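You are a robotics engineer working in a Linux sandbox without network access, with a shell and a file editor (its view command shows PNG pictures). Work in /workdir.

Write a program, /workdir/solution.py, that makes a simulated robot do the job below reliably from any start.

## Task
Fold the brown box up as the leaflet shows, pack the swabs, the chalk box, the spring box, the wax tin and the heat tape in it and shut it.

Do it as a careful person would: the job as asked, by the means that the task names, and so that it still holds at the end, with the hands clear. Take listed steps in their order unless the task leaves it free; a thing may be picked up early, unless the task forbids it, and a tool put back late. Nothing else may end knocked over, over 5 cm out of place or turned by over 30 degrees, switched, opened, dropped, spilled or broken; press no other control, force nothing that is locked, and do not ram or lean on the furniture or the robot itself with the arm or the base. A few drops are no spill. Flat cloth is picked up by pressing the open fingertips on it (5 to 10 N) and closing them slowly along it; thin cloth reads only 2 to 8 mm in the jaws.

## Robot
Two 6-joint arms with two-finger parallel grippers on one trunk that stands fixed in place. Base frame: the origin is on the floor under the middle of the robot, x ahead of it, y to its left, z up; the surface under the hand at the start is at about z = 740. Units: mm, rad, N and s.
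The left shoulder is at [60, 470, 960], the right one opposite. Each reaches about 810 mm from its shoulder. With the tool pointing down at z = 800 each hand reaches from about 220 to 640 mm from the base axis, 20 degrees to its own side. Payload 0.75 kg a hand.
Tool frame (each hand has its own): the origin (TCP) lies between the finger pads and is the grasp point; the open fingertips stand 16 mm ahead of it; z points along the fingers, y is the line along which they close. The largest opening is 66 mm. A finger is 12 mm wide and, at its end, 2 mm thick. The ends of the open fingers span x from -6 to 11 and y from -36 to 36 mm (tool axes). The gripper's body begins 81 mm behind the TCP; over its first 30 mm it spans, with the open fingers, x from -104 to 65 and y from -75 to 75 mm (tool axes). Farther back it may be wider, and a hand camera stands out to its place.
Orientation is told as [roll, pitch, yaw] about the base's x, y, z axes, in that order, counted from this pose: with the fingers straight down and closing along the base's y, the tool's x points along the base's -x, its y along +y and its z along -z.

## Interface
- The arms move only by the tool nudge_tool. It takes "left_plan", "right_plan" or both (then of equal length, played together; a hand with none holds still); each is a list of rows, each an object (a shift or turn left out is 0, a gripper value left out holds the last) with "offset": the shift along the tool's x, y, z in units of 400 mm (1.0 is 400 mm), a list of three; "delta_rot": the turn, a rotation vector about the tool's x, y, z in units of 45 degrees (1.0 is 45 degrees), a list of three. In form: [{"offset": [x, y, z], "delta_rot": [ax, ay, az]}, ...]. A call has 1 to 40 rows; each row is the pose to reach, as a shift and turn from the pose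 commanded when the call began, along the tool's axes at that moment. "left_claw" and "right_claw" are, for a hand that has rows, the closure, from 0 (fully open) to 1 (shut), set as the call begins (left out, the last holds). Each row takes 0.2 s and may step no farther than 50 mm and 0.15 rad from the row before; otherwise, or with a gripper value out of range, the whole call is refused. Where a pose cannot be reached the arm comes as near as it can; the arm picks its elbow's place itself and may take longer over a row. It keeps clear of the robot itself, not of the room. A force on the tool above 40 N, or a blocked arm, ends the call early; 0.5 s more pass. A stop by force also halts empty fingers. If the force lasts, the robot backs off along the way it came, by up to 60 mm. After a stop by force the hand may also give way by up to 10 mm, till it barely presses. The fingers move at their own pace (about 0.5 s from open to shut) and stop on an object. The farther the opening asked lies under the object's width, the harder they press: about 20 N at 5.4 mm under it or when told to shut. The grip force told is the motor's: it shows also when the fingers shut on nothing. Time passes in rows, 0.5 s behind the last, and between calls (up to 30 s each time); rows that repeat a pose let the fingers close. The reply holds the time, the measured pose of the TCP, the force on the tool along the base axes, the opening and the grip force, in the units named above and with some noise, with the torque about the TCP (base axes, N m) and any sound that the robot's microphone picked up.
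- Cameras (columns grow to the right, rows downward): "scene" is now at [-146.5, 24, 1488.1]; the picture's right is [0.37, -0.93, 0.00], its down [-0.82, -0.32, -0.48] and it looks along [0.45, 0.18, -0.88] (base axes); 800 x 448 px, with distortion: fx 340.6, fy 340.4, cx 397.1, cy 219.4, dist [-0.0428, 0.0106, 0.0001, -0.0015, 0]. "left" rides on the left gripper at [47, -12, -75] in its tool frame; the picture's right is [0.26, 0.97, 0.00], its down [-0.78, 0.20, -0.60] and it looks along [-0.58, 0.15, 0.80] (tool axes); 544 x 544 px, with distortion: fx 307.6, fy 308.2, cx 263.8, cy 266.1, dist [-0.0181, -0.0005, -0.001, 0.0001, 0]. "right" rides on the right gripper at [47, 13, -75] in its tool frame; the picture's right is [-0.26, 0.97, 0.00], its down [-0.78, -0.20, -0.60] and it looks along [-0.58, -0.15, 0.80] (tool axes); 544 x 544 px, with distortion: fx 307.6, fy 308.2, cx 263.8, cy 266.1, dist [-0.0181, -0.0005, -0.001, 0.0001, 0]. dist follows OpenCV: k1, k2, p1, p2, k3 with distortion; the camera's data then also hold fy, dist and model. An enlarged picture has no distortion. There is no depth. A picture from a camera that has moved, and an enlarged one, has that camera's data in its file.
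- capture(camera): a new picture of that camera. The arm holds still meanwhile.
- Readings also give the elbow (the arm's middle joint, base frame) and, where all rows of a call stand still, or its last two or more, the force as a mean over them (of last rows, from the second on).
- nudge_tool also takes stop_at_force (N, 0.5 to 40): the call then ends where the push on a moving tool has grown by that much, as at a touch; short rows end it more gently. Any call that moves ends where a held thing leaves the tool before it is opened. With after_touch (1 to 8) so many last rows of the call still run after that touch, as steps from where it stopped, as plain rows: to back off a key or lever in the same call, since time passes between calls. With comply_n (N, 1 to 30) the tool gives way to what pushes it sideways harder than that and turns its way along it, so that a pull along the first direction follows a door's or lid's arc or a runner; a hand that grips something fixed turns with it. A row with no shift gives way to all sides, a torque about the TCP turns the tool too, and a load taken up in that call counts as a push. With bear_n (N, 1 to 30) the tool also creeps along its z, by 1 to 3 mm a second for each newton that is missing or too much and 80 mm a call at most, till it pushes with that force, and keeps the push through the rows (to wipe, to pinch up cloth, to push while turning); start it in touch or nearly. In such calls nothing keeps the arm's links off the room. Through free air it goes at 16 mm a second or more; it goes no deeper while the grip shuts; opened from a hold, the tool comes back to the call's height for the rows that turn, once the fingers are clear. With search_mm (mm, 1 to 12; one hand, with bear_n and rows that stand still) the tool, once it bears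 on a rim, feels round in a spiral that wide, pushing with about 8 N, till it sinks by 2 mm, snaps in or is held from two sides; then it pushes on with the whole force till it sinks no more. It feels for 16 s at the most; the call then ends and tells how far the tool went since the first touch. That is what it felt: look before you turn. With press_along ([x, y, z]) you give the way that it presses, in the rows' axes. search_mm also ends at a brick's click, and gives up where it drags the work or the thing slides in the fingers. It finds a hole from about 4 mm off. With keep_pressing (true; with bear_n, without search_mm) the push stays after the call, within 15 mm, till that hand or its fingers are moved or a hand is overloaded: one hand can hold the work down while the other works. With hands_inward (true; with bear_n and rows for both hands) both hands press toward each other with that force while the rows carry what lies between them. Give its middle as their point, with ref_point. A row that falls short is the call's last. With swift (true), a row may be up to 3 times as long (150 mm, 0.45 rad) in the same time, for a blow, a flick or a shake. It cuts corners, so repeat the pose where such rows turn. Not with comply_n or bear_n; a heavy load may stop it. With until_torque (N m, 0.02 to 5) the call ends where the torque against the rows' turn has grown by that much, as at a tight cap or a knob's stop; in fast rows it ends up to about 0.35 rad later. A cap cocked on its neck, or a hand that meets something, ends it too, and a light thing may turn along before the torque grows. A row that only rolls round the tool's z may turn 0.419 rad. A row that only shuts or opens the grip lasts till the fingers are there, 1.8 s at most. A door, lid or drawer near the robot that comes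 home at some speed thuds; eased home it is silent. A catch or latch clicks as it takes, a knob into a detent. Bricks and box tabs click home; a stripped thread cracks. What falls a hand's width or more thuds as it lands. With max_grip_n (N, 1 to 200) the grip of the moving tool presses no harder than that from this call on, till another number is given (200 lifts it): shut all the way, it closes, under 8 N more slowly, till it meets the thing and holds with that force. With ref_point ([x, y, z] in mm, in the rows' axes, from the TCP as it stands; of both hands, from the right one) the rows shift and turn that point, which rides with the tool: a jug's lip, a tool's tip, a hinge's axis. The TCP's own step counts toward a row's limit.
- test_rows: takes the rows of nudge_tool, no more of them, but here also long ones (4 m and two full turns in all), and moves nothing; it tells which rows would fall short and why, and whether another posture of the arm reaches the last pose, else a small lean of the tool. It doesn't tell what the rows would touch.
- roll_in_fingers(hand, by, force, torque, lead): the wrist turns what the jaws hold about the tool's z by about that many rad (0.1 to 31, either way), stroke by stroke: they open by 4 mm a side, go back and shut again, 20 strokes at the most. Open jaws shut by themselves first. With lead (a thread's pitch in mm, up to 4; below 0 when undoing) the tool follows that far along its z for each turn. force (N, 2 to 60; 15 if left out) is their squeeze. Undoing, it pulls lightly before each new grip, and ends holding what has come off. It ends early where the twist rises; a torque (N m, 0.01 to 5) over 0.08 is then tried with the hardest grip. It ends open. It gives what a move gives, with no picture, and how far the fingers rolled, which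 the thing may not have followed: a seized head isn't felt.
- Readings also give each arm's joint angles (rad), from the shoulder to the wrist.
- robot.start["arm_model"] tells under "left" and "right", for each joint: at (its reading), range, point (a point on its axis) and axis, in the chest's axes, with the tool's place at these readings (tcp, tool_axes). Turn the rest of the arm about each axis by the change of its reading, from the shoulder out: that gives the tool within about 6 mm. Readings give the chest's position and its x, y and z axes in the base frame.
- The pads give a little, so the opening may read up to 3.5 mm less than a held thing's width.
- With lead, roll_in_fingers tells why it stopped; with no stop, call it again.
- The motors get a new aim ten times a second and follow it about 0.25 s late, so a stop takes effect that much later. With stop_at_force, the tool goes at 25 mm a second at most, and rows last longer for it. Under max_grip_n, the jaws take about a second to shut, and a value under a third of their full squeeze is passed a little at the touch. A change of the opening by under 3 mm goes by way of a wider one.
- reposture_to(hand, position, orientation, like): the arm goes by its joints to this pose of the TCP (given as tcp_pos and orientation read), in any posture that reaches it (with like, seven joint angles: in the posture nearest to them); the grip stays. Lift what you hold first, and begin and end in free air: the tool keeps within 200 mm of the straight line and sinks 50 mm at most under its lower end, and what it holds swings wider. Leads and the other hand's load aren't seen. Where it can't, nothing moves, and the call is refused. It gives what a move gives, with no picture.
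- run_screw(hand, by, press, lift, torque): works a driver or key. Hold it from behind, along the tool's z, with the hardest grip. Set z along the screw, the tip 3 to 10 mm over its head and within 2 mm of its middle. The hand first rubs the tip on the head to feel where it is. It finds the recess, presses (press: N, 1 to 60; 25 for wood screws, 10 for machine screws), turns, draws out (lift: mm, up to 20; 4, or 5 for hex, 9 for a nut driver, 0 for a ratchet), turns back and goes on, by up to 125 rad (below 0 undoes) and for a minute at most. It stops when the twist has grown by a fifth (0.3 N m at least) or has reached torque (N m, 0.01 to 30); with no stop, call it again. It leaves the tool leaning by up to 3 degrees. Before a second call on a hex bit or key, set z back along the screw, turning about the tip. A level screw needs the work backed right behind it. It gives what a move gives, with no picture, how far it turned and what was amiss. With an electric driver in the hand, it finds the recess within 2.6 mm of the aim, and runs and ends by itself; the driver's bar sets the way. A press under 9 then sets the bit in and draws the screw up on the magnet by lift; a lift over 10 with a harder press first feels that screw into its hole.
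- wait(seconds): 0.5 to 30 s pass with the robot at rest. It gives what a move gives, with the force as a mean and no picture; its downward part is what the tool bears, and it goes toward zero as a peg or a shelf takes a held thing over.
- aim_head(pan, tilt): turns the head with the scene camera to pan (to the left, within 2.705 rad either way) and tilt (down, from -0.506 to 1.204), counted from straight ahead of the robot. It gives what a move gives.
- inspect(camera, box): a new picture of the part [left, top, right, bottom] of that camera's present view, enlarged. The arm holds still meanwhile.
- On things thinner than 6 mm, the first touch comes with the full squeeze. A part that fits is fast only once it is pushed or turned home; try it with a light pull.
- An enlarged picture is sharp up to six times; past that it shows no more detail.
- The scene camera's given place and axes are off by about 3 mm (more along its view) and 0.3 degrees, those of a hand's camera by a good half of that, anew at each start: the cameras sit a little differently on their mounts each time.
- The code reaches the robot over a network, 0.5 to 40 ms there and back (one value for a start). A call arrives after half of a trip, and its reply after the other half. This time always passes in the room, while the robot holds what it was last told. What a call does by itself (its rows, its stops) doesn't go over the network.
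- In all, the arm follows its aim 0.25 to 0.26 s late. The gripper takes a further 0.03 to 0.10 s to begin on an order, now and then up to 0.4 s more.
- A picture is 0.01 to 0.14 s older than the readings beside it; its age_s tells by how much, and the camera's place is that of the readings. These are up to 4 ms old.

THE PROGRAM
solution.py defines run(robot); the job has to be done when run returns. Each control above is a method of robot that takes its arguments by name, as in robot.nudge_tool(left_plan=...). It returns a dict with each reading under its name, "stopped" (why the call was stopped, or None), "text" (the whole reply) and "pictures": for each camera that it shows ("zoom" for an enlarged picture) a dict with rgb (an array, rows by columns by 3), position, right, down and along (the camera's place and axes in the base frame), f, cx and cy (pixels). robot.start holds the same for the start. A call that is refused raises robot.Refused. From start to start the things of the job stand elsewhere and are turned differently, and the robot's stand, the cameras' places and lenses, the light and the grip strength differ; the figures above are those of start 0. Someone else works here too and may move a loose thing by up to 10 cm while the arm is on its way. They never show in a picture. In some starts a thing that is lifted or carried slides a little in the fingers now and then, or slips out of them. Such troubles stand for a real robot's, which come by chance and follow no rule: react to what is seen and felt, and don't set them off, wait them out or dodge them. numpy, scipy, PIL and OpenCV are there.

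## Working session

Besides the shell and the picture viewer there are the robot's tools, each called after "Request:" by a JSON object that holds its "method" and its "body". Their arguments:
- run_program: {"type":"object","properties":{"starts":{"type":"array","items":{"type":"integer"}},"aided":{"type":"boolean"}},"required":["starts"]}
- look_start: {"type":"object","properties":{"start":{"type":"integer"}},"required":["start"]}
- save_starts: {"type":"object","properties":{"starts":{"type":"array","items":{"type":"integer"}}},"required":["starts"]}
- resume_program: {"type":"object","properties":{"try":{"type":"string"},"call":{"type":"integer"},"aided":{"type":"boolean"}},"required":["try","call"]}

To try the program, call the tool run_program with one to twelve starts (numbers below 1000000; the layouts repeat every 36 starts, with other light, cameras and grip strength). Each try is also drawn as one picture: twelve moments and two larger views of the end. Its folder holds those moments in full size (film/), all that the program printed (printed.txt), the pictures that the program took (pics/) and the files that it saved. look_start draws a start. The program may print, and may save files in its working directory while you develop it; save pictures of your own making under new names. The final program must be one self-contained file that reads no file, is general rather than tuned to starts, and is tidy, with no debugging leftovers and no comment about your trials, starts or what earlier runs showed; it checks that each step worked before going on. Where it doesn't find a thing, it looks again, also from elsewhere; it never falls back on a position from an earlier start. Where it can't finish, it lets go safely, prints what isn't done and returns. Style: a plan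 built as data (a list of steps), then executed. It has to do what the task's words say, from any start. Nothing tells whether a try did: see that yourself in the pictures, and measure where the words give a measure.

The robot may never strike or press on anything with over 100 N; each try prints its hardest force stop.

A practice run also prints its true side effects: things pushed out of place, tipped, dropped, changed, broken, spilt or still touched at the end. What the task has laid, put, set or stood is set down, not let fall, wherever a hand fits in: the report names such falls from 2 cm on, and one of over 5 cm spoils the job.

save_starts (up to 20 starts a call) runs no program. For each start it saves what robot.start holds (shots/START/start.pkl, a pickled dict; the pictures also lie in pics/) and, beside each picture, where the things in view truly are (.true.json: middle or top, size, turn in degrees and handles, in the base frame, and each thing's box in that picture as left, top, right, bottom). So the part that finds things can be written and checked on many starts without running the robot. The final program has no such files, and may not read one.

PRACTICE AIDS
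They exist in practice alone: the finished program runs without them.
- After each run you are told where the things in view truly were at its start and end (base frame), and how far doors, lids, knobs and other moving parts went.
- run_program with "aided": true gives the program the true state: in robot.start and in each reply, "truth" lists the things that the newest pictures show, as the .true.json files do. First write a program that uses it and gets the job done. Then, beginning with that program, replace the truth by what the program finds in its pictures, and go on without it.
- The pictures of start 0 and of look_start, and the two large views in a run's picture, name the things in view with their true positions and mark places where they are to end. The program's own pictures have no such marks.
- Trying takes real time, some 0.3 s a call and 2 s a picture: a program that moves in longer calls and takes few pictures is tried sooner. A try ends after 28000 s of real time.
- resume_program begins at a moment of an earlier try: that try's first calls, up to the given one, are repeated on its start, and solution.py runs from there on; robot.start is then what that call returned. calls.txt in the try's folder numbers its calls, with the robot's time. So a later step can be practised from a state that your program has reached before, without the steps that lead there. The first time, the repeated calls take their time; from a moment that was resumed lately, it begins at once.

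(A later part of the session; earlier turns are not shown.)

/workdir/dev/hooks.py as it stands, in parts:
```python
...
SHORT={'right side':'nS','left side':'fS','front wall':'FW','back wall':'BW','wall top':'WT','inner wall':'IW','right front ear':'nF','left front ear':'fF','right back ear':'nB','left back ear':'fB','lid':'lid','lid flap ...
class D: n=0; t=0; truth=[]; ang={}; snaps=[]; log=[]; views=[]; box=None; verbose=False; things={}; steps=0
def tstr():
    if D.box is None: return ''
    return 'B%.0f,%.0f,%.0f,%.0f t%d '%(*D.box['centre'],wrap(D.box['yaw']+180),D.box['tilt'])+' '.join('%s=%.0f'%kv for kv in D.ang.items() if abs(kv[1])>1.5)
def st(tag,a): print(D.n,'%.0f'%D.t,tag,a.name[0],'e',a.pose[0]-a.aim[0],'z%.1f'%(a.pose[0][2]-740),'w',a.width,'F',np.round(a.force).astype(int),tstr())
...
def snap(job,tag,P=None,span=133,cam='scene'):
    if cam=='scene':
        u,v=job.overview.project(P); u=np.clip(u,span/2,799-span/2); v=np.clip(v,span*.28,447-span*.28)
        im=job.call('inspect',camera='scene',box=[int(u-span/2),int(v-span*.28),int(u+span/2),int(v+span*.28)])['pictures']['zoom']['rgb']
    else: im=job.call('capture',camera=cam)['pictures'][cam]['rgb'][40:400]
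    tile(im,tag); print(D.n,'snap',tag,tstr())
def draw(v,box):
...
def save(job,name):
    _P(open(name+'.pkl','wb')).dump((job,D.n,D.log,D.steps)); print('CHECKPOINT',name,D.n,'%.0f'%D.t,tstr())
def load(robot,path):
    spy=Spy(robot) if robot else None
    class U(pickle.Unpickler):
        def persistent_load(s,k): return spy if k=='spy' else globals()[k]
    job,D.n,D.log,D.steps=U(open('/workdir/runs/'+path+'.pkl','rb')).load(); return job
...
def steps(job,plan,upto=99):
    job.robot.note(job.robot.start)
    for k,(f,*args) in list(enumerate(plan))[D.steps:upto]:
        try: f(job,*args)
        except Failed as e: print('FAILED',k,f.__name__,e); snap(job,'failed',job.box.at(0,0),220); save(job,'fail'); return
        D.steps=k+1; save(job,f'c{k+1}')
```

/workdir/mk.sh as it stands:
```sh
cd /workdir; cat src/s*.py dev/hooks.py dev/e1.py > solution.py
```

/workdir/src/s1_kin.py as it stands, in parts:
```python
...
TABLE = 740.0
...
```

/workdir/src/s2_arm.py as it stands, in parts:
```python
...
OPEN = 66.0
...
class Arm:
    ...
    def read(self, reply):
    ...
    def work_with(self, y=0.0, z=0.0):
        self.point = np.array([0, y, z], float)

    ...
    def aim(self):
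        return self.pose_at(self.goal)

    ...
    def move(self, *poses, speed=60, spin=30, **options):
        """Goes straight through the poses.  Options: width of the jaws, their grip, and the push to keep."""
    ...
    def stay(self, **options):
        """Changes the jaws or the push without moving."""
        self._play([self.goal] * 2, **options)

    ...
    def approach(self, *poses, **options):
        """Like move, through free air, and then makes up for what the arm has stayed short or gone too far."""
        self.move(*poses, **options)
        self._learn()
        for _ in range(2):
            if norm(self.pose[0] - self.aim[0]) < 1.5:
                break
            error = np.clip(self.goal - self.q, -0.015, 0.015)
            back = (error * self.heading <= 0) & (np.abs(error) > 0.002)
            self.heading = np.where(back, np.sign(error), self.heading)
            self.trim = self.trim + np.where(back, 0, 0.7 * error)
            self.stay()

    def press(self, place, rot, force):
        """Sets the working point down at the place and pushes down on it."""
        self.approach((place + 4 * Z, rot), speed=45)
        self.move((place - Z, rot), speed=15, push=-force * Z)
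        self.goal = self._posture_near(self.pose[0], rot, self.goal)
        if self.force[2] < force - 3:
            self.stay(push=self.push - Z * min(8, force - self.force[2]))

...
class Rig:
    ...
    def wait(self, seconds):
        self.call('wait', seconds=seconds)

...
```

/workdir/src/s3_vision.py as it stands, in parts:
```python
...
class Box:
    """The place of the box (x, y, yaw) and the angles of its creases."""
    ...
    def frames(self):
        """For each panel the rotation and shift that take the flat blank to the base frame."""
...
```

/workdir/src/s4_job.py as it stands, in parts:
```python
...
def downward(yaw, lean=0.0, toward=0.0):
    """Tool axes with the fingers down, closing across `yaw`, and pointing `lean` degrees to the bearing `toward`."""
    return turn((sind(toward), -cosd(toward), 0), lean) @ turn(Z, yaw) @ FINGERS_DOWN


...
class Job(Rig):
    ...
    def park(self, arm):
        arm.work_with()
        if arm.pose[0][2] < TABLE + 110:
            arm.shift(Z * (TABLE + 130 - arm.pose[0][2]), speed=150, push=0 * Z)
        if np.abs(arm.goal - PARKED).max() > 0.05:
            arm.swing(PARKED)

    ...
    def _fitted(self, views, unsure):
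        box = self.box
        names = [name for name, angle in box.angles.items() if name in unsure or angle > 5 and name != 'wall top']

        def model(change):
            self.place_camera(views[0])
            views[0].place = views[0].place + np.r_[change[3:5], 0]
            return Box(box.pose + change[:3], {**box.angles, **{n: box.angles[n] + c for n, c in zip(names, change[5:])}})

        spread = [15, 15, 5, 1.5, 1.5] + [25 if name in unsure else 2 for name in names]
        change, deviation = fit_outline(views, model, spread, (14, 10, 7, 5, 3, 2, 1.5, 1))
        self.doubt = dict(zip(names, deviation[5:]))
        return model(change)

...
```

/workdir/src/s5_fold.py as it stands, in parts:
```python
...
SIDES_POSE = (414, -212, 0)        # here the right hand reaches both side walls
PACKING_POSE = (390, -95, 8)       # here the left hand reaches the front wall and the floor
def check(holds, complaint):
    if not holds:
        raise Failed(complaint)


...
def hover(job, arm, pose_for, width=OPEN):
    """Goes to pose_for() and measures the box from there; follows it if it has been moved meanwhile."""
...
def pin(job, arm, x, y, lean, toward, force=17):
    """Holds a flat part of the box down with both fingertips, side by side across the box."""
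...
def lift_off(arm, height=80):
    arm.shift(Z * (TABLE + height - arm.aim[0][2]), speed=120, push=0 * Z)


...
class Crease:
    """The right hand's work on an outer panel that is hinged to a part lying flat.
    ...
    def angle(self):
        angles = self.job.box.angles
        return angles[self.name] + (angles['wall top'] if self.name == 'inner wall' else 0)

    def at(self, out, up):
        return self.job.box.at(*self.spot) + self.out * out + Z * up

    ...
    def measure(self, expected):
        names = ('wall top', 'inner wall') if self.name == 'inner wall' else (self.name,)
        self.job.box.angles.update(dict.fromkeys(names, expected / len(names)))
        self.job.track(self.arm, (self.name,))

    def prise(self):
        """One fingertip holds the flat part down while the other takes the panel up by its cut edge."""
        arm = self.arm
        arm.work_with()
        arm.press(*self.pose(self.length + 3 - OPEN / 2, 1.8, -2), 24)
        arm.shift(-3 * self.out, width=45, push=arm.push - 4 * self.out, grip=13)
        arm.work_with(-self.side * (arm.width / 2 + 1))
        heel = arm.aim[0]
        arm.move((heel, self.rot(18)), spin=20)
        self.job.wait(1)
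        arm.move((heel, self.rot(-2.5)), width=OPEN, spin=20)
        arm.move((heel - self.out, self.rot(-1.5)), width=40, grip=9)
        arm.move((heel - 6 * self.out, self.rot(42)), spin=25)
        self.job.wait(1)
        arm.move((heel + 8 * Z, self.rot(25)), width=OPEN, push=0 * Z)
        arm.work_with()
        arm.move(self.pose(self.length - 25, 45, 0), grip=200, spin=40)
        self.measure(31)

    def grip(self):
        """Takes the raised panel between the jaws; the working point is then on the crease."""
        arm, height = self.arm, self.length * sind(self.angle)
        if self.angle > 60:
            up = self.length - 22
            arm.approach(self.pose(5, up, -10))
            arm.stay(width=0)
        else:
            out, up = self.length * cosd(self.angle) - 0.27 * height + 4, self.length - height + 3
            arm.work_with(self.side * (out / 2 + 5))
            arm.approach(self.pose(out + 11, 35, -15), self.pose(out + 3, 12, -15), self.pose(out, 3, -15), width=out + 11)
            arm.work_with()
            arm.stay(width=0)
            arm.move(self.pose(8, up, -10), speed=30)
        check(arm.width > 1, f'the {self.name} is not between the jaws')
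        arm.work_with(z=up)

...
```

Request:
{"method": "resume_program", "body": {"try": "045_start23", "call": 113, "aided": true}}

```text
start 23: the program ran to its end; ended at 377 s after 104 calls; force stops 0; side effects: none; picture: runs/046_start23/film.png
truly, at the start (base frame, mm): brown box middle [437.0, -215.0, 741.0], turned -172.0 degrees; swabs middle [480.0, 182.0, 750.0], turned 115.0 degrees; brown box inside top [438.0, -217.0, 743.0], turned -172.0 degrees; chalk box middle [384.0, 276.0, 749.0], turned -116.0 degrees; spring box middle [562.0, 44.0, 750.0], turned -142.0 degrees; wax tin middle [440.0, 73.0, 750.0], turned 112.0 degrees; heat tape middle [288.0, 33.0, 749.0], turned 78.0 degrees; brown box right front ear middle [290.0, -113.0, 741.0], turned to -0.0 degrees (shut 90.0, open 0.0); brown box front wall middle [420.0, -96.0, 741.0], turned to -0.0 degrees (shut 90.0, open 0.0); brown box wall top middle [416.0, -69.0, 741.0], turned to -0.0 degrees (shut 90.0, open 0.0); brown box right side middle [308.0, -234.0, 741.0], turned to 0.0 degrees (shut 90.0, open 0.0); brown box inner wall middle [412.0, -42.0, 741.0], turned to 0.0 degrees (shut 90.0, open 0.0); brown box left front ear middle [549.0, -75.0, 741.0], turned to -0.0 degrees (shut 90.0, open 0.0); brown box right back ear middle [326.0, -353.0, 741.0], turned to 0.0 degrees (shut 90.0, open 0.0); brown box back wall middle [455.0, -335.0, 741.0], turned to -0.0 degrees (shut 90.0, open 0.0); brown box left side middle [567.0, -196.0, 741.0], turned to 0.0 degrees (shut 90.0, open 0.0)
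truly, at the end (base frame, mm): brown box middle [390.0, -90.0, 741.0], turned -172.0 degrees; swabs middle [480.0, 182.0, 750.0], turned 115.0 degrees; brown box inside top [391.0, -92.0, 743.0], turned -172.0 degrees; chalk box middle [384.0, 276.0, 749.0], turned -116.0 degrees; spring box middle [562.0, 44.0, 750.0], turned -142.0 degrees; wax tin middle [436.0, 93.0, 750.0], turned 106.0 degrees; heat tape middle [280.0, 71.0, 749.0], turned 83.0 degrees; brown box inner wall middle [368.0, 60.0, 771.0], turned to 4.3 degrees (shut 90.0, open 0.0); brown box wall top middle [369.0, 54.0, 745.0], turned to 73.6 degrees (shut 90.0, open 0.0); brown box front wall middle [373.0, 30.0, 742.0], turned to 0.0 degrees (shut 90.0, open 0.0); brown box right front ear middle [294.0, -5.0, 770.0], turned to 79.4 degrees (shut 90.0, open 0.0); brown box left front ear middle [457.0, 21.0, 770.0], turned to 76.8 degrees (shut 90.0, open 0.0); brown box right side middle [281.0, -106.0, 765.0], turned to 80.4 degrees (shut 90.0, open 0.0); brown box left side middle [500.0, -74.0, 765.0], turned to 80.1 degrees (shut 90.0, open 0.0); brown box right back ear middle [321.0, -200.0, 770.0], turned to 78.8 degrees (shut 90.0, open 0.0); brown box left back ear middle [489.0, -176.0, 770.0], turned to 77.2 degrees (shut 90.0, open 0.0)
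truly, parts that move: brown box right front ear turns from 90 (shut) to 0 (open) degrees: -0 at the start, -2.5 to 143.3 on the way, 79.4 at the end; brown box front wall turns from 90 (shut) to 0 (open) degrees: -0 at the start, -2.5 to 3.9 on the way, 0 at the end; brown box wall top turns from 90 (shut) to 0 (open) degrees: -0 at the start, -0.2 to 125.5 on the way, 73.6 at the end; brown box right side turns from 90 (shut) to 0 (open) degrees: 0 at the start, 0 to 136.2 on the way, 80.4 at the end; brown box inner wall turns from 90 (shut) to 0 (open) degrees: 0 at the start, -1.3 to 16.2 on the way, 4.3 at the end; brown box left front ear turns from 90 (shut) to 0 (open) degrees: -0 at the start, -2 to 138.2 on the way, 76.8 at the end; brown box right back ear turns from 90 (shut) to 0 (open) degrees: 0 at the start, -2.6 to 142.3 on the way, 78.8 at the end; brown box back wall turns from 90 (shut) to 0 (open) degrees: -0 at the start, -1.6 to 0.2 on the way, 0.1 at the end
7 nB=79 fB=77
196 342 prise+11 r e [-1.1 -2.3  0. ] z2.7 w 60.1 F [ 8 13 23] B414,-223,741,2 t0 nS=80 fS=80 WT=18 nF=79 fF=77 nB=79 fB=77
197 345 prise+12 r e [-1.2  0.1 -1.9] z0.8 w 51.5 F [ 4 10 19] B414,-223,741,2 t0 nS=80 fS=80 WT=61 IW=13 nF=79 fF=77 nB=79 fB=77
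199 349 prise+14 r e [-0.7 -0.1  4.1] z14.8 w 65.9 F [-10  -8   2] B412,-228,742,2 t0 nS=80 fS=80 WT=29 nF=79 fF=77 nB=79 fB=77
200 351 prise+16 r e [-1.4 -0.3 -1. ] z44.0 w 65.9 F [ -9 -13   2] B412,-228,742,2 t0 nS=80 fS=80 WT=29 nF=79 fF=77 nB=79 fB=77
202 351 track [ 407.1 -229.5    1.5] iw=15(1) ns=81(2) nfe=80(2) nbe=80(2) fs=82(1) ffe=80(2) fbe=78(1) [234  11] [107   5] | B412,-228,742,2 t0 nS=80 fS=80 WT=29 nF=79 fF=77 nB=79 fB=77
203 353 grip+10 r e [-1.6 -0.7 -1.6] z1.4 w 51.1 F [ 0 -1  6] B412,-228,742,2 t0 nS=80 fS=80 WT=29 nF=79 fF=77 nB=79 fB=77
204 354 grip+10 r e [-0.7 -0.4 -1.5] z1.5 w 51.1 F [-11 -15   4] B412,-228,742,2 t0 nS=80 fS=80 WT=29 nF=79 fF=77 nB=79 fB=77
205 355 grip+10 r e [-0.1 -0.3 -1.4] z1.6 w 51.1 F [10 14 -6] B412,-228,742,2 t0 nS=80 fS=80 WT=29 nF=79 fF=77 nB=79 fB=77
206 357 grip+12 r e [ 6.7  1.4 16.4] z25.8 w 2.7 F [4 5 7] B417,-219,742,1 t0 nS=80 fS=80 WT=54 IW=16 nF=79 fF=76 nB=79 fB=77
207 358 grip+13 r e [1.4 1.1 4. ] z31.3 w 2.0 F [12 16 -3] B414,-222,742,2 t0 nS=80 fS=80 FW=4 WT=60 IW=15 nF=79 fF=76 nB=79 fB=77
208 362 fold_panel+10 r e [ 4.5 -3.1  0.8] z3.3 w 2.0 F [-11 -22   4] B397,-98,741,7 t0 nS=80 fS=80 FW=2 WT=71 IW=14 nF=79 fF=76 nB=79 fB=77
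209 363 fold_panel+10 r e [ 3.5 -2.2 -0.6] z1.9 w 2.0 F [6 6 6] B396,-97,742,7 t0 nS=80 fS=80 WT=73 IW=14 nF=79 fF=76 nB=79 fB=77
210 364 fold_panel+10 r e [-3.2  2.3  2.5] z5.0 w 2.0 F [16 25 -3] B392,-91,741,8 t0 nS=80 fS=80 FW=4 WT=72 IW=13 nF=79 fF=76 nB=79 fB=77
211 367 fold_panel+11 r e [-3.7  3.1  1.8] z4.3 w 2.0 F [1 0 7] B392,-90,742,8 t0 nS=80 fS=80 WT=124 IW=14 nF=81 fF=81 nB=79 fB=77
213 374 fold_panel+13 r e [-5.1  3.  -0.4] z2.1 w 2.0 F [-11 -20   3] B390,-89,742,9 t0 nS=80 fS=80 WT=84 IW=6 nF=79 fF=77 nB=79 fB=77
214 376 let_go+2 r e [-6.2  4.1 -2.9] z87.1 w 65.9 F [-13 -22  -1] B390,-90,741,8 t0 nS=80 fS=80 WT=74 IW=4 nF=79 fF=77 nB=79 fB=77
216 376 track [385.5 -91.2   8.4] iw=43(0) ns=81(2) nfe=80(2) nbe=80(2) fs=80(1) ffe=80(2) fbe=78(2) [241  68] [124   5] | B390,-90,741,8 t0 nS=80 fS=80 WT=74 IW=4 nF=79 fF=77 nB=79 fB=77
CHECKPOINT c9 216 376 B390,-90,741,8 t0 nS=80 fS=80 WT=74 IW=4 nF=79 fF=77 nB=79 fB=77
217 snap end B390,-90,741,8 t0 nS=80 fS=80 WT=74 IW=4 nF=79 fF=77 nB=79 fB=77
```

```bash
cd /workdir; grep -E "fold_ear\+|pin|CHECK" runs/046_start23/printed.txt | cut -c1-120 | head -22; cp $(ls runs/046_start23/pics/*zoom.png | tail -1) /tmp/a.png
```

```text
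117 194 pin+8 l e [ 1.9 -1.   2.5] z12.4 w 65.9 F [-12  10   5] B419,-216,742,1 t0 nS=80 fS=80
118 195 pin+8 l e [ 0.7  0.9 -1.7] z8.1 w 65.9 F [ 5 -3  2] B419,-216,742,1 t0 nS=80 fS=80
119 196 pin+8 l e [ 0.4 -2.6  3.2] z13.1 w 65.9 F [ 4 -3  2] B419,-216,742,1 t0 nS=80 fS=80
120 198 pin+8 l e [-0.8 -1.1  1.2] z6.0 w 65.9 F [10 -9 15] B419,-216,742,1 t0 nS=80 fS=80
125 206 fold_ear+11 r e [-1.5 -1.3 -0.6] z23.4 w 37.8 F [2 1 4] B419,-216,742,1 t0 nS=80
126 207 fold_ear+11 r e [-0.4 -0.9 -0.4] z23.6 w 37.8 F [-6 -3  3] B419,-216,742,1 t0 nS=80
127 208 fold_ear+12 r e [ 0.3 -0.7 -0.5] z23.5 w 2.0 F [-3 -3  3] B418,-216,742,0 t0 nS=89
128 214 fold_ear+14 r e [2.4 0.4 1.8] z25.8 w 2.0 F [-4 -1  0] B419,-216,743,1 t1 nS=88 nB=142
130 219 fold_ear+17 r e [0.6 1.4 1.5] z25.5 w 2.0 F [ 0 -1 -6] B418,-216,743,0 t1 nS=90 nB=85
131 220 fold_ear+19 r e [0.6 1.4 1.1] z86.1 w 37.8 F [ 0  0 -7] B418,-216,742,0 t0 nS=80 nB=79
135 226 fold_ear+11 r e [-0.5  0.4 -1.1] z22.9 w 37.8 F [2 2 4] B418,-216,742,0 t0 nS=80 fS=80 nB=79
136 227 fold_ear+12 r e [-0.4  0.8 -1.1] z22.9 w 2.0 F [2 1 2] B418,-216,742,0 t0 nS=89 fS=80 nB=79
137 233 fold_ear+14 r e [ 3.6 -2.2  0.1] z24.1 w 2.0 F [ -5 -10   1] B417,-216,742,0 t0 nS=88 fS=80 nF=143 nB=79
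139 238 fold_ear+17 r e [ 3.6 -1.7 -0.4] z23.6 w 2.0 F [ 3  4 -5] B417,-216,742,0 t0 nS=89 fS=80 nF=86 nB=79
140 240 fold_ear+19 r e [1.7 0.  2.1] z87.1 w 37.8 F [ 1  0 -8] B417,-216,742,0 t0 nS=81 fS=80 nF=80 nB=79
CHECKPOINT c6 142 243 B416,-214,742,0 t0 nS=81 fS=80 nF=79 nB=79
146 248 pin+8 l e [-0.1 -0.8  2. ] z11.8 w 65.9 F [-2  4  5] B416,-214,742,0 t0 nS=81 fS=80 nF=79 nB=79
147 249 pin+8 l e [-0.1 -0.9  0.3] z10.2 w 65.9 F [-2  4  4] B416,-214,742,0 t0 nS=81 fS=80 nF=79 nB=79
148 250 pin+8 l e [-0.8  0.3  0.9] z5.7 w 65.9 F [ 2 -1 16] B416,-214,742,0 t0 nS=81 fS=80 nF=79 nB=79
152 256 fold_ear+11 r e [ 0.2 -1.   0.2] z24.2 w 37.8 F [1 1 4] B416,-214,742,0 t0 fS=80 nF=79
153 257 fold_ear+12 r e [-0.6 -1.1 -0.8] z23.2 w 2.0 F [2 1 6] B416,-214,742,1 t0 fS=89 nF=79
154 265 fold_ear+14 r e [-1.6 -0.8  1.5] z25.5 w 2.3 F [14  3 -4] B417,-214,742,1 t0 fS=85 nF=79 fB=139
```

View /tmp/a.png

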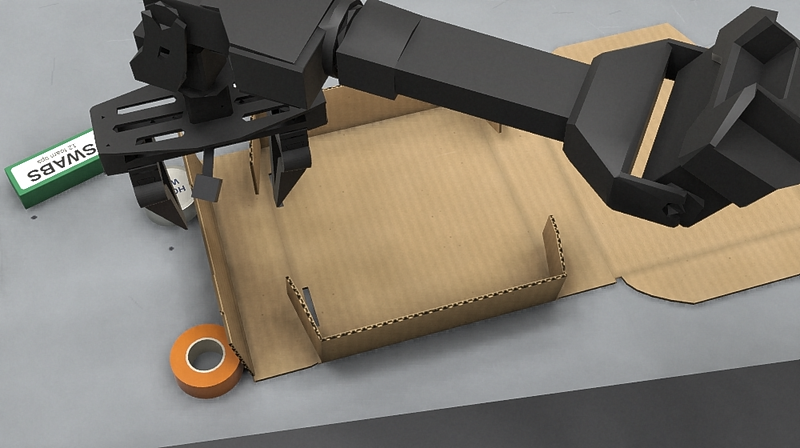

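```bash
cd /workdir; python3 - <<'E'
s=open('src/s5_fold.py').read()
s=s.replace('''        angles = self.job.box.angles
        return angles[self.name] + (angles['wall top'] if self.name == 'inner wall' else 0)
''','''        return self.job.box.angles[self.name]
''').replace('''        names = ('wall top', 'inner wall') if self.name == 'inner wall' else (self.name,)
        self.job.box.angles.update(dict.fromkeys(names, expected / len(names)))
''','''        self.job.box.angles[self.name] = expected
''')
s+='''def roll_front(job):
    """One left finger raises the front wall and rolls it over the ears; both then pinch the tabs home."""
    arm, width = job.left, 50

    def pose(y, z):
        return job.box.at(0, y, z), downward(job.box.pose[2])

    def touch(front, top, inner):
        rot, shift = Box((0, 0, 0), {**job.box.angles, 'front wall': front, 'wall top': top,
                                     'inner wall': inner}).frames()['inner wall']
        return (rot @ (0, 182, 0) + shift - TABLE * Z)[1:]

    pin(job, job.right, 0, -70, 35, 90, force=20)
    arm.work_with()
    hover(job, arm, lambda: pose(174 + width / 2, 85), width)
    arm.approach(pose(174 + width / 2, 38))
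    arm.move(*[pose(*touch(front, 80, 8) + (width / 2 + 2, 0)) for front in range(0, 91, 10)], speed=45)
    for inner in (25, 45, 62, 76):
        y, z = touch(90, 92, inner)
        arm.move(pose((y + 99.5) / 2, z), width=width, speed=25, push=-6 * Z)
        width = 99.5 - y
        snap(job, 'roll', job.box.at(0, 90, 20))
    arm.stay(width=width)
    arm.stay(width=0)
    snap(job, 'roll', job.box.at(0, 90, 20))
    arm.stay(width=30, push=0 * Z)
    lift_off(arm, 100)
    snap(job, 'roll', job.box.at(0, 90, 20))
    snap(job, 'roll', cam='right')
    lift_off(job.right)


'''
open('src/s5_fold.py','w').write(s)
s=open('src/s4_job.py').read()
s=s.replace(" and name != 'wall top'","")
open('src/s4_job.py','w').write(s)
s=open('src/s2_arm.py').read()
s=s.replace("self.trim + np.where(back, 0, 0.7 * error)","np.where(back, -0.6 * error, self.trim + 0.7 * error)")
open('src/s2_arm.py','w').write(s)
E
cat > dev/e1.py <<'E'
PLAN=[(find_blank,),(calibrate,),(slide_blank,),(fold_panel,'far side',(106.5,-40),48.2,SIDES_POSE,8),(fold_panel,'near side',(-106.5,-40),48.2,SIDES_POSE,8),(fold_ears,'near'),(fold_ears,'far'),
 (lambda j:j.park(j.left),),(fold_panel,'wall top',(-15,148),48.7,PACKING_POSE,3),(roll_front,)]
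def run(robot):
    job=load(robot,'046_start23/c9'); D.verbose=1; job.box.angles.update({'wall top':76,'inner wall':3})
    steps(job,PLAN)
E
sh mk.sh; python3 dev/dry.py 23 v | grep -E "FAILED|dry"
```

```text
dry ok 44 s 4 views
```

Request:
{"method": "resume_program", "body": {"try": "046_start23", "call": 216, "aided": true}}

```text
start 23: the program ran to its end; ended at 410 s after 28 calls; force stops 0; side effects: none; picture: runs/047_start23/film.png
truly, at the start (base frame, mm): brown box middle [437.0, -215.0, 741.0], turned -172.0 degrees; swabs middle [480.0, 182.0, 750.0], turned 115.0 degrees; brown box inside top [438.0, -217.0, 743.0], turned -172.0 degrees; chalk box middle [384.0, 276.0, 749.0], turned -116.0 degrees; spring box middle [562.0, 44.0, 750.0], turned -142.0 degrees; wax tin middle [440.0, 73.0, 750.0], turned 112.0 degrees; heat tape middle [288.0, 33.0, 749.0], turned 78.0 degrees; brown box right front ear middle [290.0, -113.0, 741.0], turned to -0.0 degrees (shut 90.0, open 0.0); brown box front wall middle [420.0, -96.0, 741.0], turned to -0.0 degrees (shut 90.0, open 0.0); brown box wall top middle [416.0, -69.0, 741.0], turned to -0.0 degrees (shut 90.0, open 0.0); brown box right side middle [308.0, -234.0, 741.0], turned to 0.0 degrees (shut 90.0, open 0.0); brown box inner wall middle [412.0, -42.0, 741.0], turned to 0.0 degrees (shut 90.0, open 0.0); brown box left front ear middle [549.0, -75.0, 741.0], turned to -0.0 degrees (shut 90.0, open 0.0); brown box right back ear middle [326.0, -353.0, 741.0], turned to 0.0 degrees (shut 90.0, open 0.0); brown box back wall middle [455.0, -335.0, 741.0], turned to -0.0 degrees (shut 90.0, open 0.0); brown box left side middle [567.0, -196.0, 741.0], turned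 to 0.0 degrees (shut 90.0, open 0.0)
truly, at the end (base frame, mm): brown box middle [390.0, -91.0, 741.0], turned -172.0 degrees; swabs middle [480.0, 182.0, 750.0], turned 115.0 degrees; brown box inside top [390.0, -92.0, 743.0], turned -172.0 degrees; chalk box middle [384.0, 276.0, 749.0], turned -116.0 degrees; spring box middle [562.0, 44.0, 750.0], turned -142.0 degrees; wax tin middle [436.0, 94.0, 750.0], turned 107.0 degrees; heat tape middle [280.0, 72.0, 749.0], turned 83.0 degrees; brown box back wall middle [407.0, -210.0, 741.0], turned to 0.0 degrees (shut 90.0, open 0.0); brown box inner wall middle [367.0, 61.0, 771.0], turned to 4.1 degrees (shut 90.0, open 0.0); brown box right back ear middle [320.0, -200.0, 770.0], turned to 78.7 degrees (shut 90.0, open 0.0); brown box left back ear middle [488.0, -176.0, 770.0], turned to 77.2 degrees (shut 90.0, open 0.0); brown box left front ear middle [457.0, 20.0, 770.0], turned to 76.7 degrees (shut 90.0, open 0.0); brown box front wall middle [372.0, 29.0, 742.0], turned to 0.2 degrees (shut 90.0, open 0.0); brown box right front ear middle [294.0, -5.0, 770.0], turned to 79.4 degrees (shut 90.0, open 0.0); brown box wall top middle [368.0, 54.0, 745.0], turned to 70.8 degrees (shut 90.0, open 0.0); brown box right side middle [280.0, -107.0, 765.0], turned to 79.9 degrees (shut 90.0, open 0.0)
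truly, parts that move: brown box right front ear turns from 90 (shut) to 0 (open) degrees: -0 at the start, -1.2 to 143.3 on the way, 79.4 at the end; brown box front wall turns from 90 (shut) to 0 (open) degrees: -0 at the start, -2.5 to 3.9 on the way, 0.2 at the end; brown box wall top turns from 90 (shut) to 0 (open) degrees: -0 at the start, -0.2 to 125.5 on the way, 70.8 at the end; brown box right side turns from 90 (shut) to 0 (open) degrees: 0 at the start, 0 to 89.8 on the way, 79.9 at the end; brown box inner wall turns from 90 (shut) to 0 (open) degrees: 0 at the start, -1.3 to 16.2 on the way, 4.1 at the end; brown box left front ear turns from 90 (shut) to 0 (open) degrees: -0 at the start, -1.2 to 138.2 on the way, 76.7 at the end; brown box right back ear turns from 90 (shut) to 0 (open) degrees: 0 at the start, -1.2 to 142.3 on the way, 78.7 at the end; brown box back wall turns from 90 (shut) to 0 (open) degrees: -0 at the start, -0.9 to 0.1 on the way, 0 at the end
5.9 F [-1  0  4] B390,-90,741,8 t0 nS=80 fS=80 nF=79 fF=77 nB=79 fB=77
223 387 pin+8 r e [-1.2  0.9  1. ] z5.8 w 65.9 F [ 3 -2 22] B391,-90,741,8 t0 nS=80 fS=80 nF=79 fF=77 nB=79 fB=77
224 391 hover+3 l e [ 0.  -0.4  0.8] z85.8 w 49.9 F [-6  9  2] B391,-89,741,8 t0 nS=80 fS=80 WT=72 IW=4 fF=77 nB=79 fB=77
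226 391 track [386.3 -91.4   8.3] wt=74(1) ns=81(2) nfe=80(2) nbe=80(2) fs=82(1) ffe=78(1) fbe=78(2) [315   5] [15  5] | B391,-89,741,8 t0 nS=80 fS=80 WT=72 IW=4 fF=77 nB=79 fB=77
227 393 roll_front+15 l e [ 0.5 -0.3  0.7] z38.7 w 49.9 F [ 2 -2  4] B391,-89,741,8 t0 nS=80 fS=80 WT=72 IW=4 fF=77 nB=79 fB=77
228 397 roll_front+16 l e [ 0.7 -0.   1.8] z55.1 w 49.9 F [-11  17   1] B391,-89,741,8 t0 nS=80 WT=72 IW=4 nF=79 fF=77 nB=79 fB=77
229 399 roll_front+19 l e [-1.6  3.4 -7.9] z28.8 w 49.9 F [-10  16   2] B391,-89,741,8 t0 nS=80 WT=72 IW=4 nF=79 fF=77 nB=79 fB=77
230 snap roll B391,-89,741,8 t0 nS=80 WT=72 IW=4 nF=79 fF=77 nB=79 fB=77
231 400 roll_front+19 l e [-3.   2.8 -7.3] z20.6 w 37.8 F [ 10 -15  -3] B391,-89,741,8 t0 nS=80 WT=72 IW=4 nF=79 fF=77 nB=79 fB=77
232 snap roll B391,-89,741,8 t0 nS=80 WT=72 IW=4 nF=79 fF=77 nB=79 fB=77
233 402 roll_front+19 l e [-2.8  4.1 -7.6] z14.8 w 32.0 F [ 14 -20  -6] B391,-89,741,8 t0 nS=80 WT=72 IW=4 nF=79 fF=77 nB=79 fB=77
234 snap roll B391,-89,741,8 t0 nS=80 WT=72 IW=4 nF=79 fF=77 nB=79 fB=77
235 403 roll_front+19 l e [-2.5  5.  -8.4] z11.2 w 24.2 F [ 13 -20  -6] B391,-89,741,8 t0 nS=80 WT=72 IW=4 nF=79 fF=77 nB=79 fB=77
236 snap roll B391,-89,741,8 t0 nS=80 WT=72 IW=4 nF=79 fF=77 nB=79 fB=77
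237 404 roll_front+22 l e [-2.5  5.1 -8.5] z11.2 w 17.9 F [ 13 -20  -6] B391,-89,741,8 t0 nS=80 WT=72 IW=4 nF=79 fF=77 nB=79 fB=77
238 405 roll_front+23 l e [-2.5  5.2 -8.4] z11.2 w 0.0 F [ 12 -20  -6] B391,-89,741,8 t0 nS=80 WT=72 IW=4 nF=79 fF=77 nB=79 fB=77
239 snap roll B391,-89,741,8 t0 nS=80 WT=72 IW=4 nF=79 fF=77 nB=79 fB=77
240 406 roll_front+25 l e [-1.3  3.6 -3.6] z16.0 w 30.0 F [ 2 -3 -7] B391,-89,741,8 t0 nS=80 WT=72 IW=4 nF=79 fF=77 nB=79 fB=77
241 408 lift_off+1 l e [1.1 0.2 0.8] z100.8 w 30.0 F [ 2 -3 -7] B391,-89,741,8 t0 nS=80 WT=72 IW=4 nF=79 fF=77 nB=79 fB=77
242 snap roll B391,-89,741,8 t0 nS=80 WT=72 IW=4 nF=79 fF=77 nB=79 fB=77
243 snap roll B391,-89,741,8 t0 nS=80 WT=72 IW=4 nF=79 fF=77 nB=79 fB=77
244 410 lift_off+1 r e [-1.1  0.5 -5.3] z74.7 w 65.9 F [ 2  1 -8] B390,-91,741,8 t0 nS=80 WT=71 IW=4 nF=79 fF=77 nB=79 fB=77
CHECKPOINT c10 244 410 B390,-91,741,8 t0 nS=80 WT=71 IW=4 nF=79 fF=77 nB=79 fB=77
```

View /workdir/runs/047_start23/snaps0.jpg

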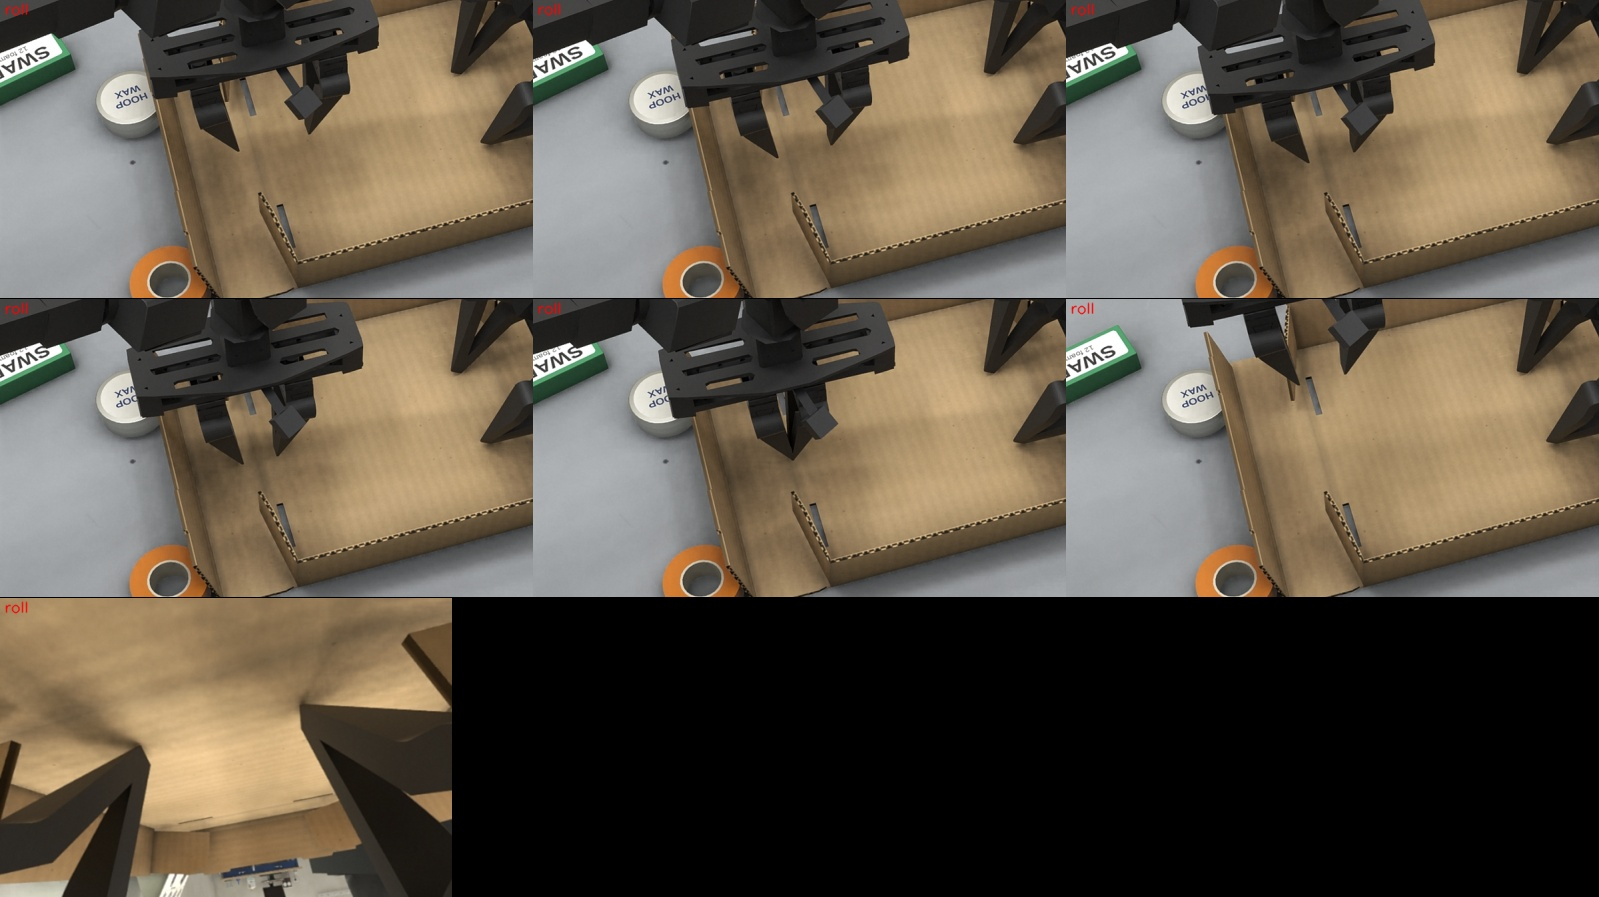

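```bash
cd /workdir; python3 - <<'E'
s=open('src/s5_fold.py').read()
a=s.index('    def prise(self)'); b=s.index('    def grip(self)')
s=s[:a]+'''    def prise(self, rolls=(18, 42), expected=31, overhang=0):
        """One fingertip holds the flat part down while the other takes the panel up by its edge, stroke by stroke."""
        arm, middle = self.arm, self.length + 3 - OPEN / 2
        arm.work_with()
        if overhang:
            arm.move(self.pose(middle + overhang, 70, 0), self.pose(middle + overhang, 14, -2))
        arm.press(*self.pose(middle, 1.8, -2), 24)
        arm.shift(-3 * self.out, width=45, push=arm.push - 4 * self.out, grip=13)
        arm.work_with(-self.side * (arm.width / 2 + 1))
        heel = arm.aim[0]
        arm.move((heel, self.rot(rolls[0])), spin=20)
        for roll in rolls[1:]:
            self.job.wait(0.5)
            arm.move((heel, self.rot(-2.5)), width=OPEN, spin=20)
            arm.move((heel - self.out, self.rot(-1.5)), width=30, grip=9)
            arm.move((heel - 6 * self.out, self.rot(roll)), spin=25)
        self.job.wait(1)
        arm.move((heel + 8 * Z, self.rot(25)), width=OPEN, push=0 * Z)
        arm.work_with()
        arm.move(self.pose(self.length - 25, 45 + 4 * overhang, 0), grip=200, spin=40)
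        self.measure(expected)

'''+s[b:]
s=s[:s.index('def roll_front')]
s+='''def raise_front(job):
    """Prises the front wall up, so that a finger gets under it."""
    crease = Crease(job, 'front wall', (-10, 96.6), 50)
    hover(job, job.right, lambda: crease.pose(30, 90, 0))
    crease.prise((25, 42, 42), 42, overhang=14)
    check(crease.angle > 25, 'the front wall does not come up')


def roll_front(job):
    """One left finger holds the front wall up, the other rolls the inner wall over the ears; both pinch it home."""
    arm = job.left

    def jaws(front, top, inner, back=0):
        """Pose and width that put the fingertips on both walls when these stand at the given angles."""
        frames = Box(job.box.pose, {**job.box.angles, 'front wall': front, 'wall top': top, 'inner wall': inner}).frames()
        outside, inside = (frames[name][0] @ (0, y, -0.5) + frames[name][1]
                           for name, y in (('front wall', 121), ('inner wall', 185)))
        _, across, up = (inside - outside) @ job.box.rot
        lean = np.clip(np.degrees(np.arctan2(up, -across)), 0, 48)
        rot = downward(job.box.pose[2], lean, job.box.pose[2] - 90)
        width = min(50, (outside - inside) @ rot[:, 1])
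        return (inside + rot @ (0, width / 2, -back), rot), width

    start = job.box.angles['front wall']
    pin(job, job.right, 0, -70, 35, 90, force=20)
    arm.work_with()
    hover(job, arm, lambda: jaws(start, 70, 0, back=35)[0], 50)
    arm.approach(jaws(start, 70, 0, back=6)[0])
    arm.move(*[jaws(front, 90, 0)[0] for front in np.linspace(start + 10, 91, 5)], speed=35)
    snap(job, 'roll', job.box.at(0, 90, 20))
    for inner in (15, 30, 45, 60, 75):
        pose, width = jaws(91, 90, inner)
        arm.move(pose, width=width + 2, speed=25)
        snap(job, 'roll', job.box.at(0, 90, 20))
    arm.move((job.box.at(0, 93.2, 18), pose[1]), width=0)
    snap(job, 'roll', job.box.at(0, 90, 20))
    arm.stay(width=30)
    lift_off(arm, 100)
    snap(job, 'roll', job.box.at(0, 90, 20))
    snap(job, 'roll', cam='right')
    lift_off(job.right)


'''
open('src/s5_fold.py','w').write(s)
s=open('dev/hooks.py').read()
s=s.replace("""' '.join('%s=%.0f'%kv for kv in D.ang.items() if abs(kv[1])>1.5)""","""' '.join('%s=%.0f'%(k,v) for k,v in D.ang.items() if (abs(v)>1.5 if full else abs(v-D.shown.get(k,0))>1.5) and not D.shown.update({k:v}))""").replace("def tstr():","def tstr(full=False):").replace("things={};","things={}; shown={};").replace("'%.0f'%D.t,tstr())","'%.0f'%D.t,tstr(True))").replace("print(D.n,'snap',tag,tstr())","")
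open('dev/hooks.py','w').write(s)
E
sed -i 's/(roll_front,)/(raise_front,),(roll_front,)/' dev/e1.py
sh mk.sh; python3 dev/dry.py 23 v | grep -E "FAILED|dry"
```

```text
dry ok 88 s 8 views
```

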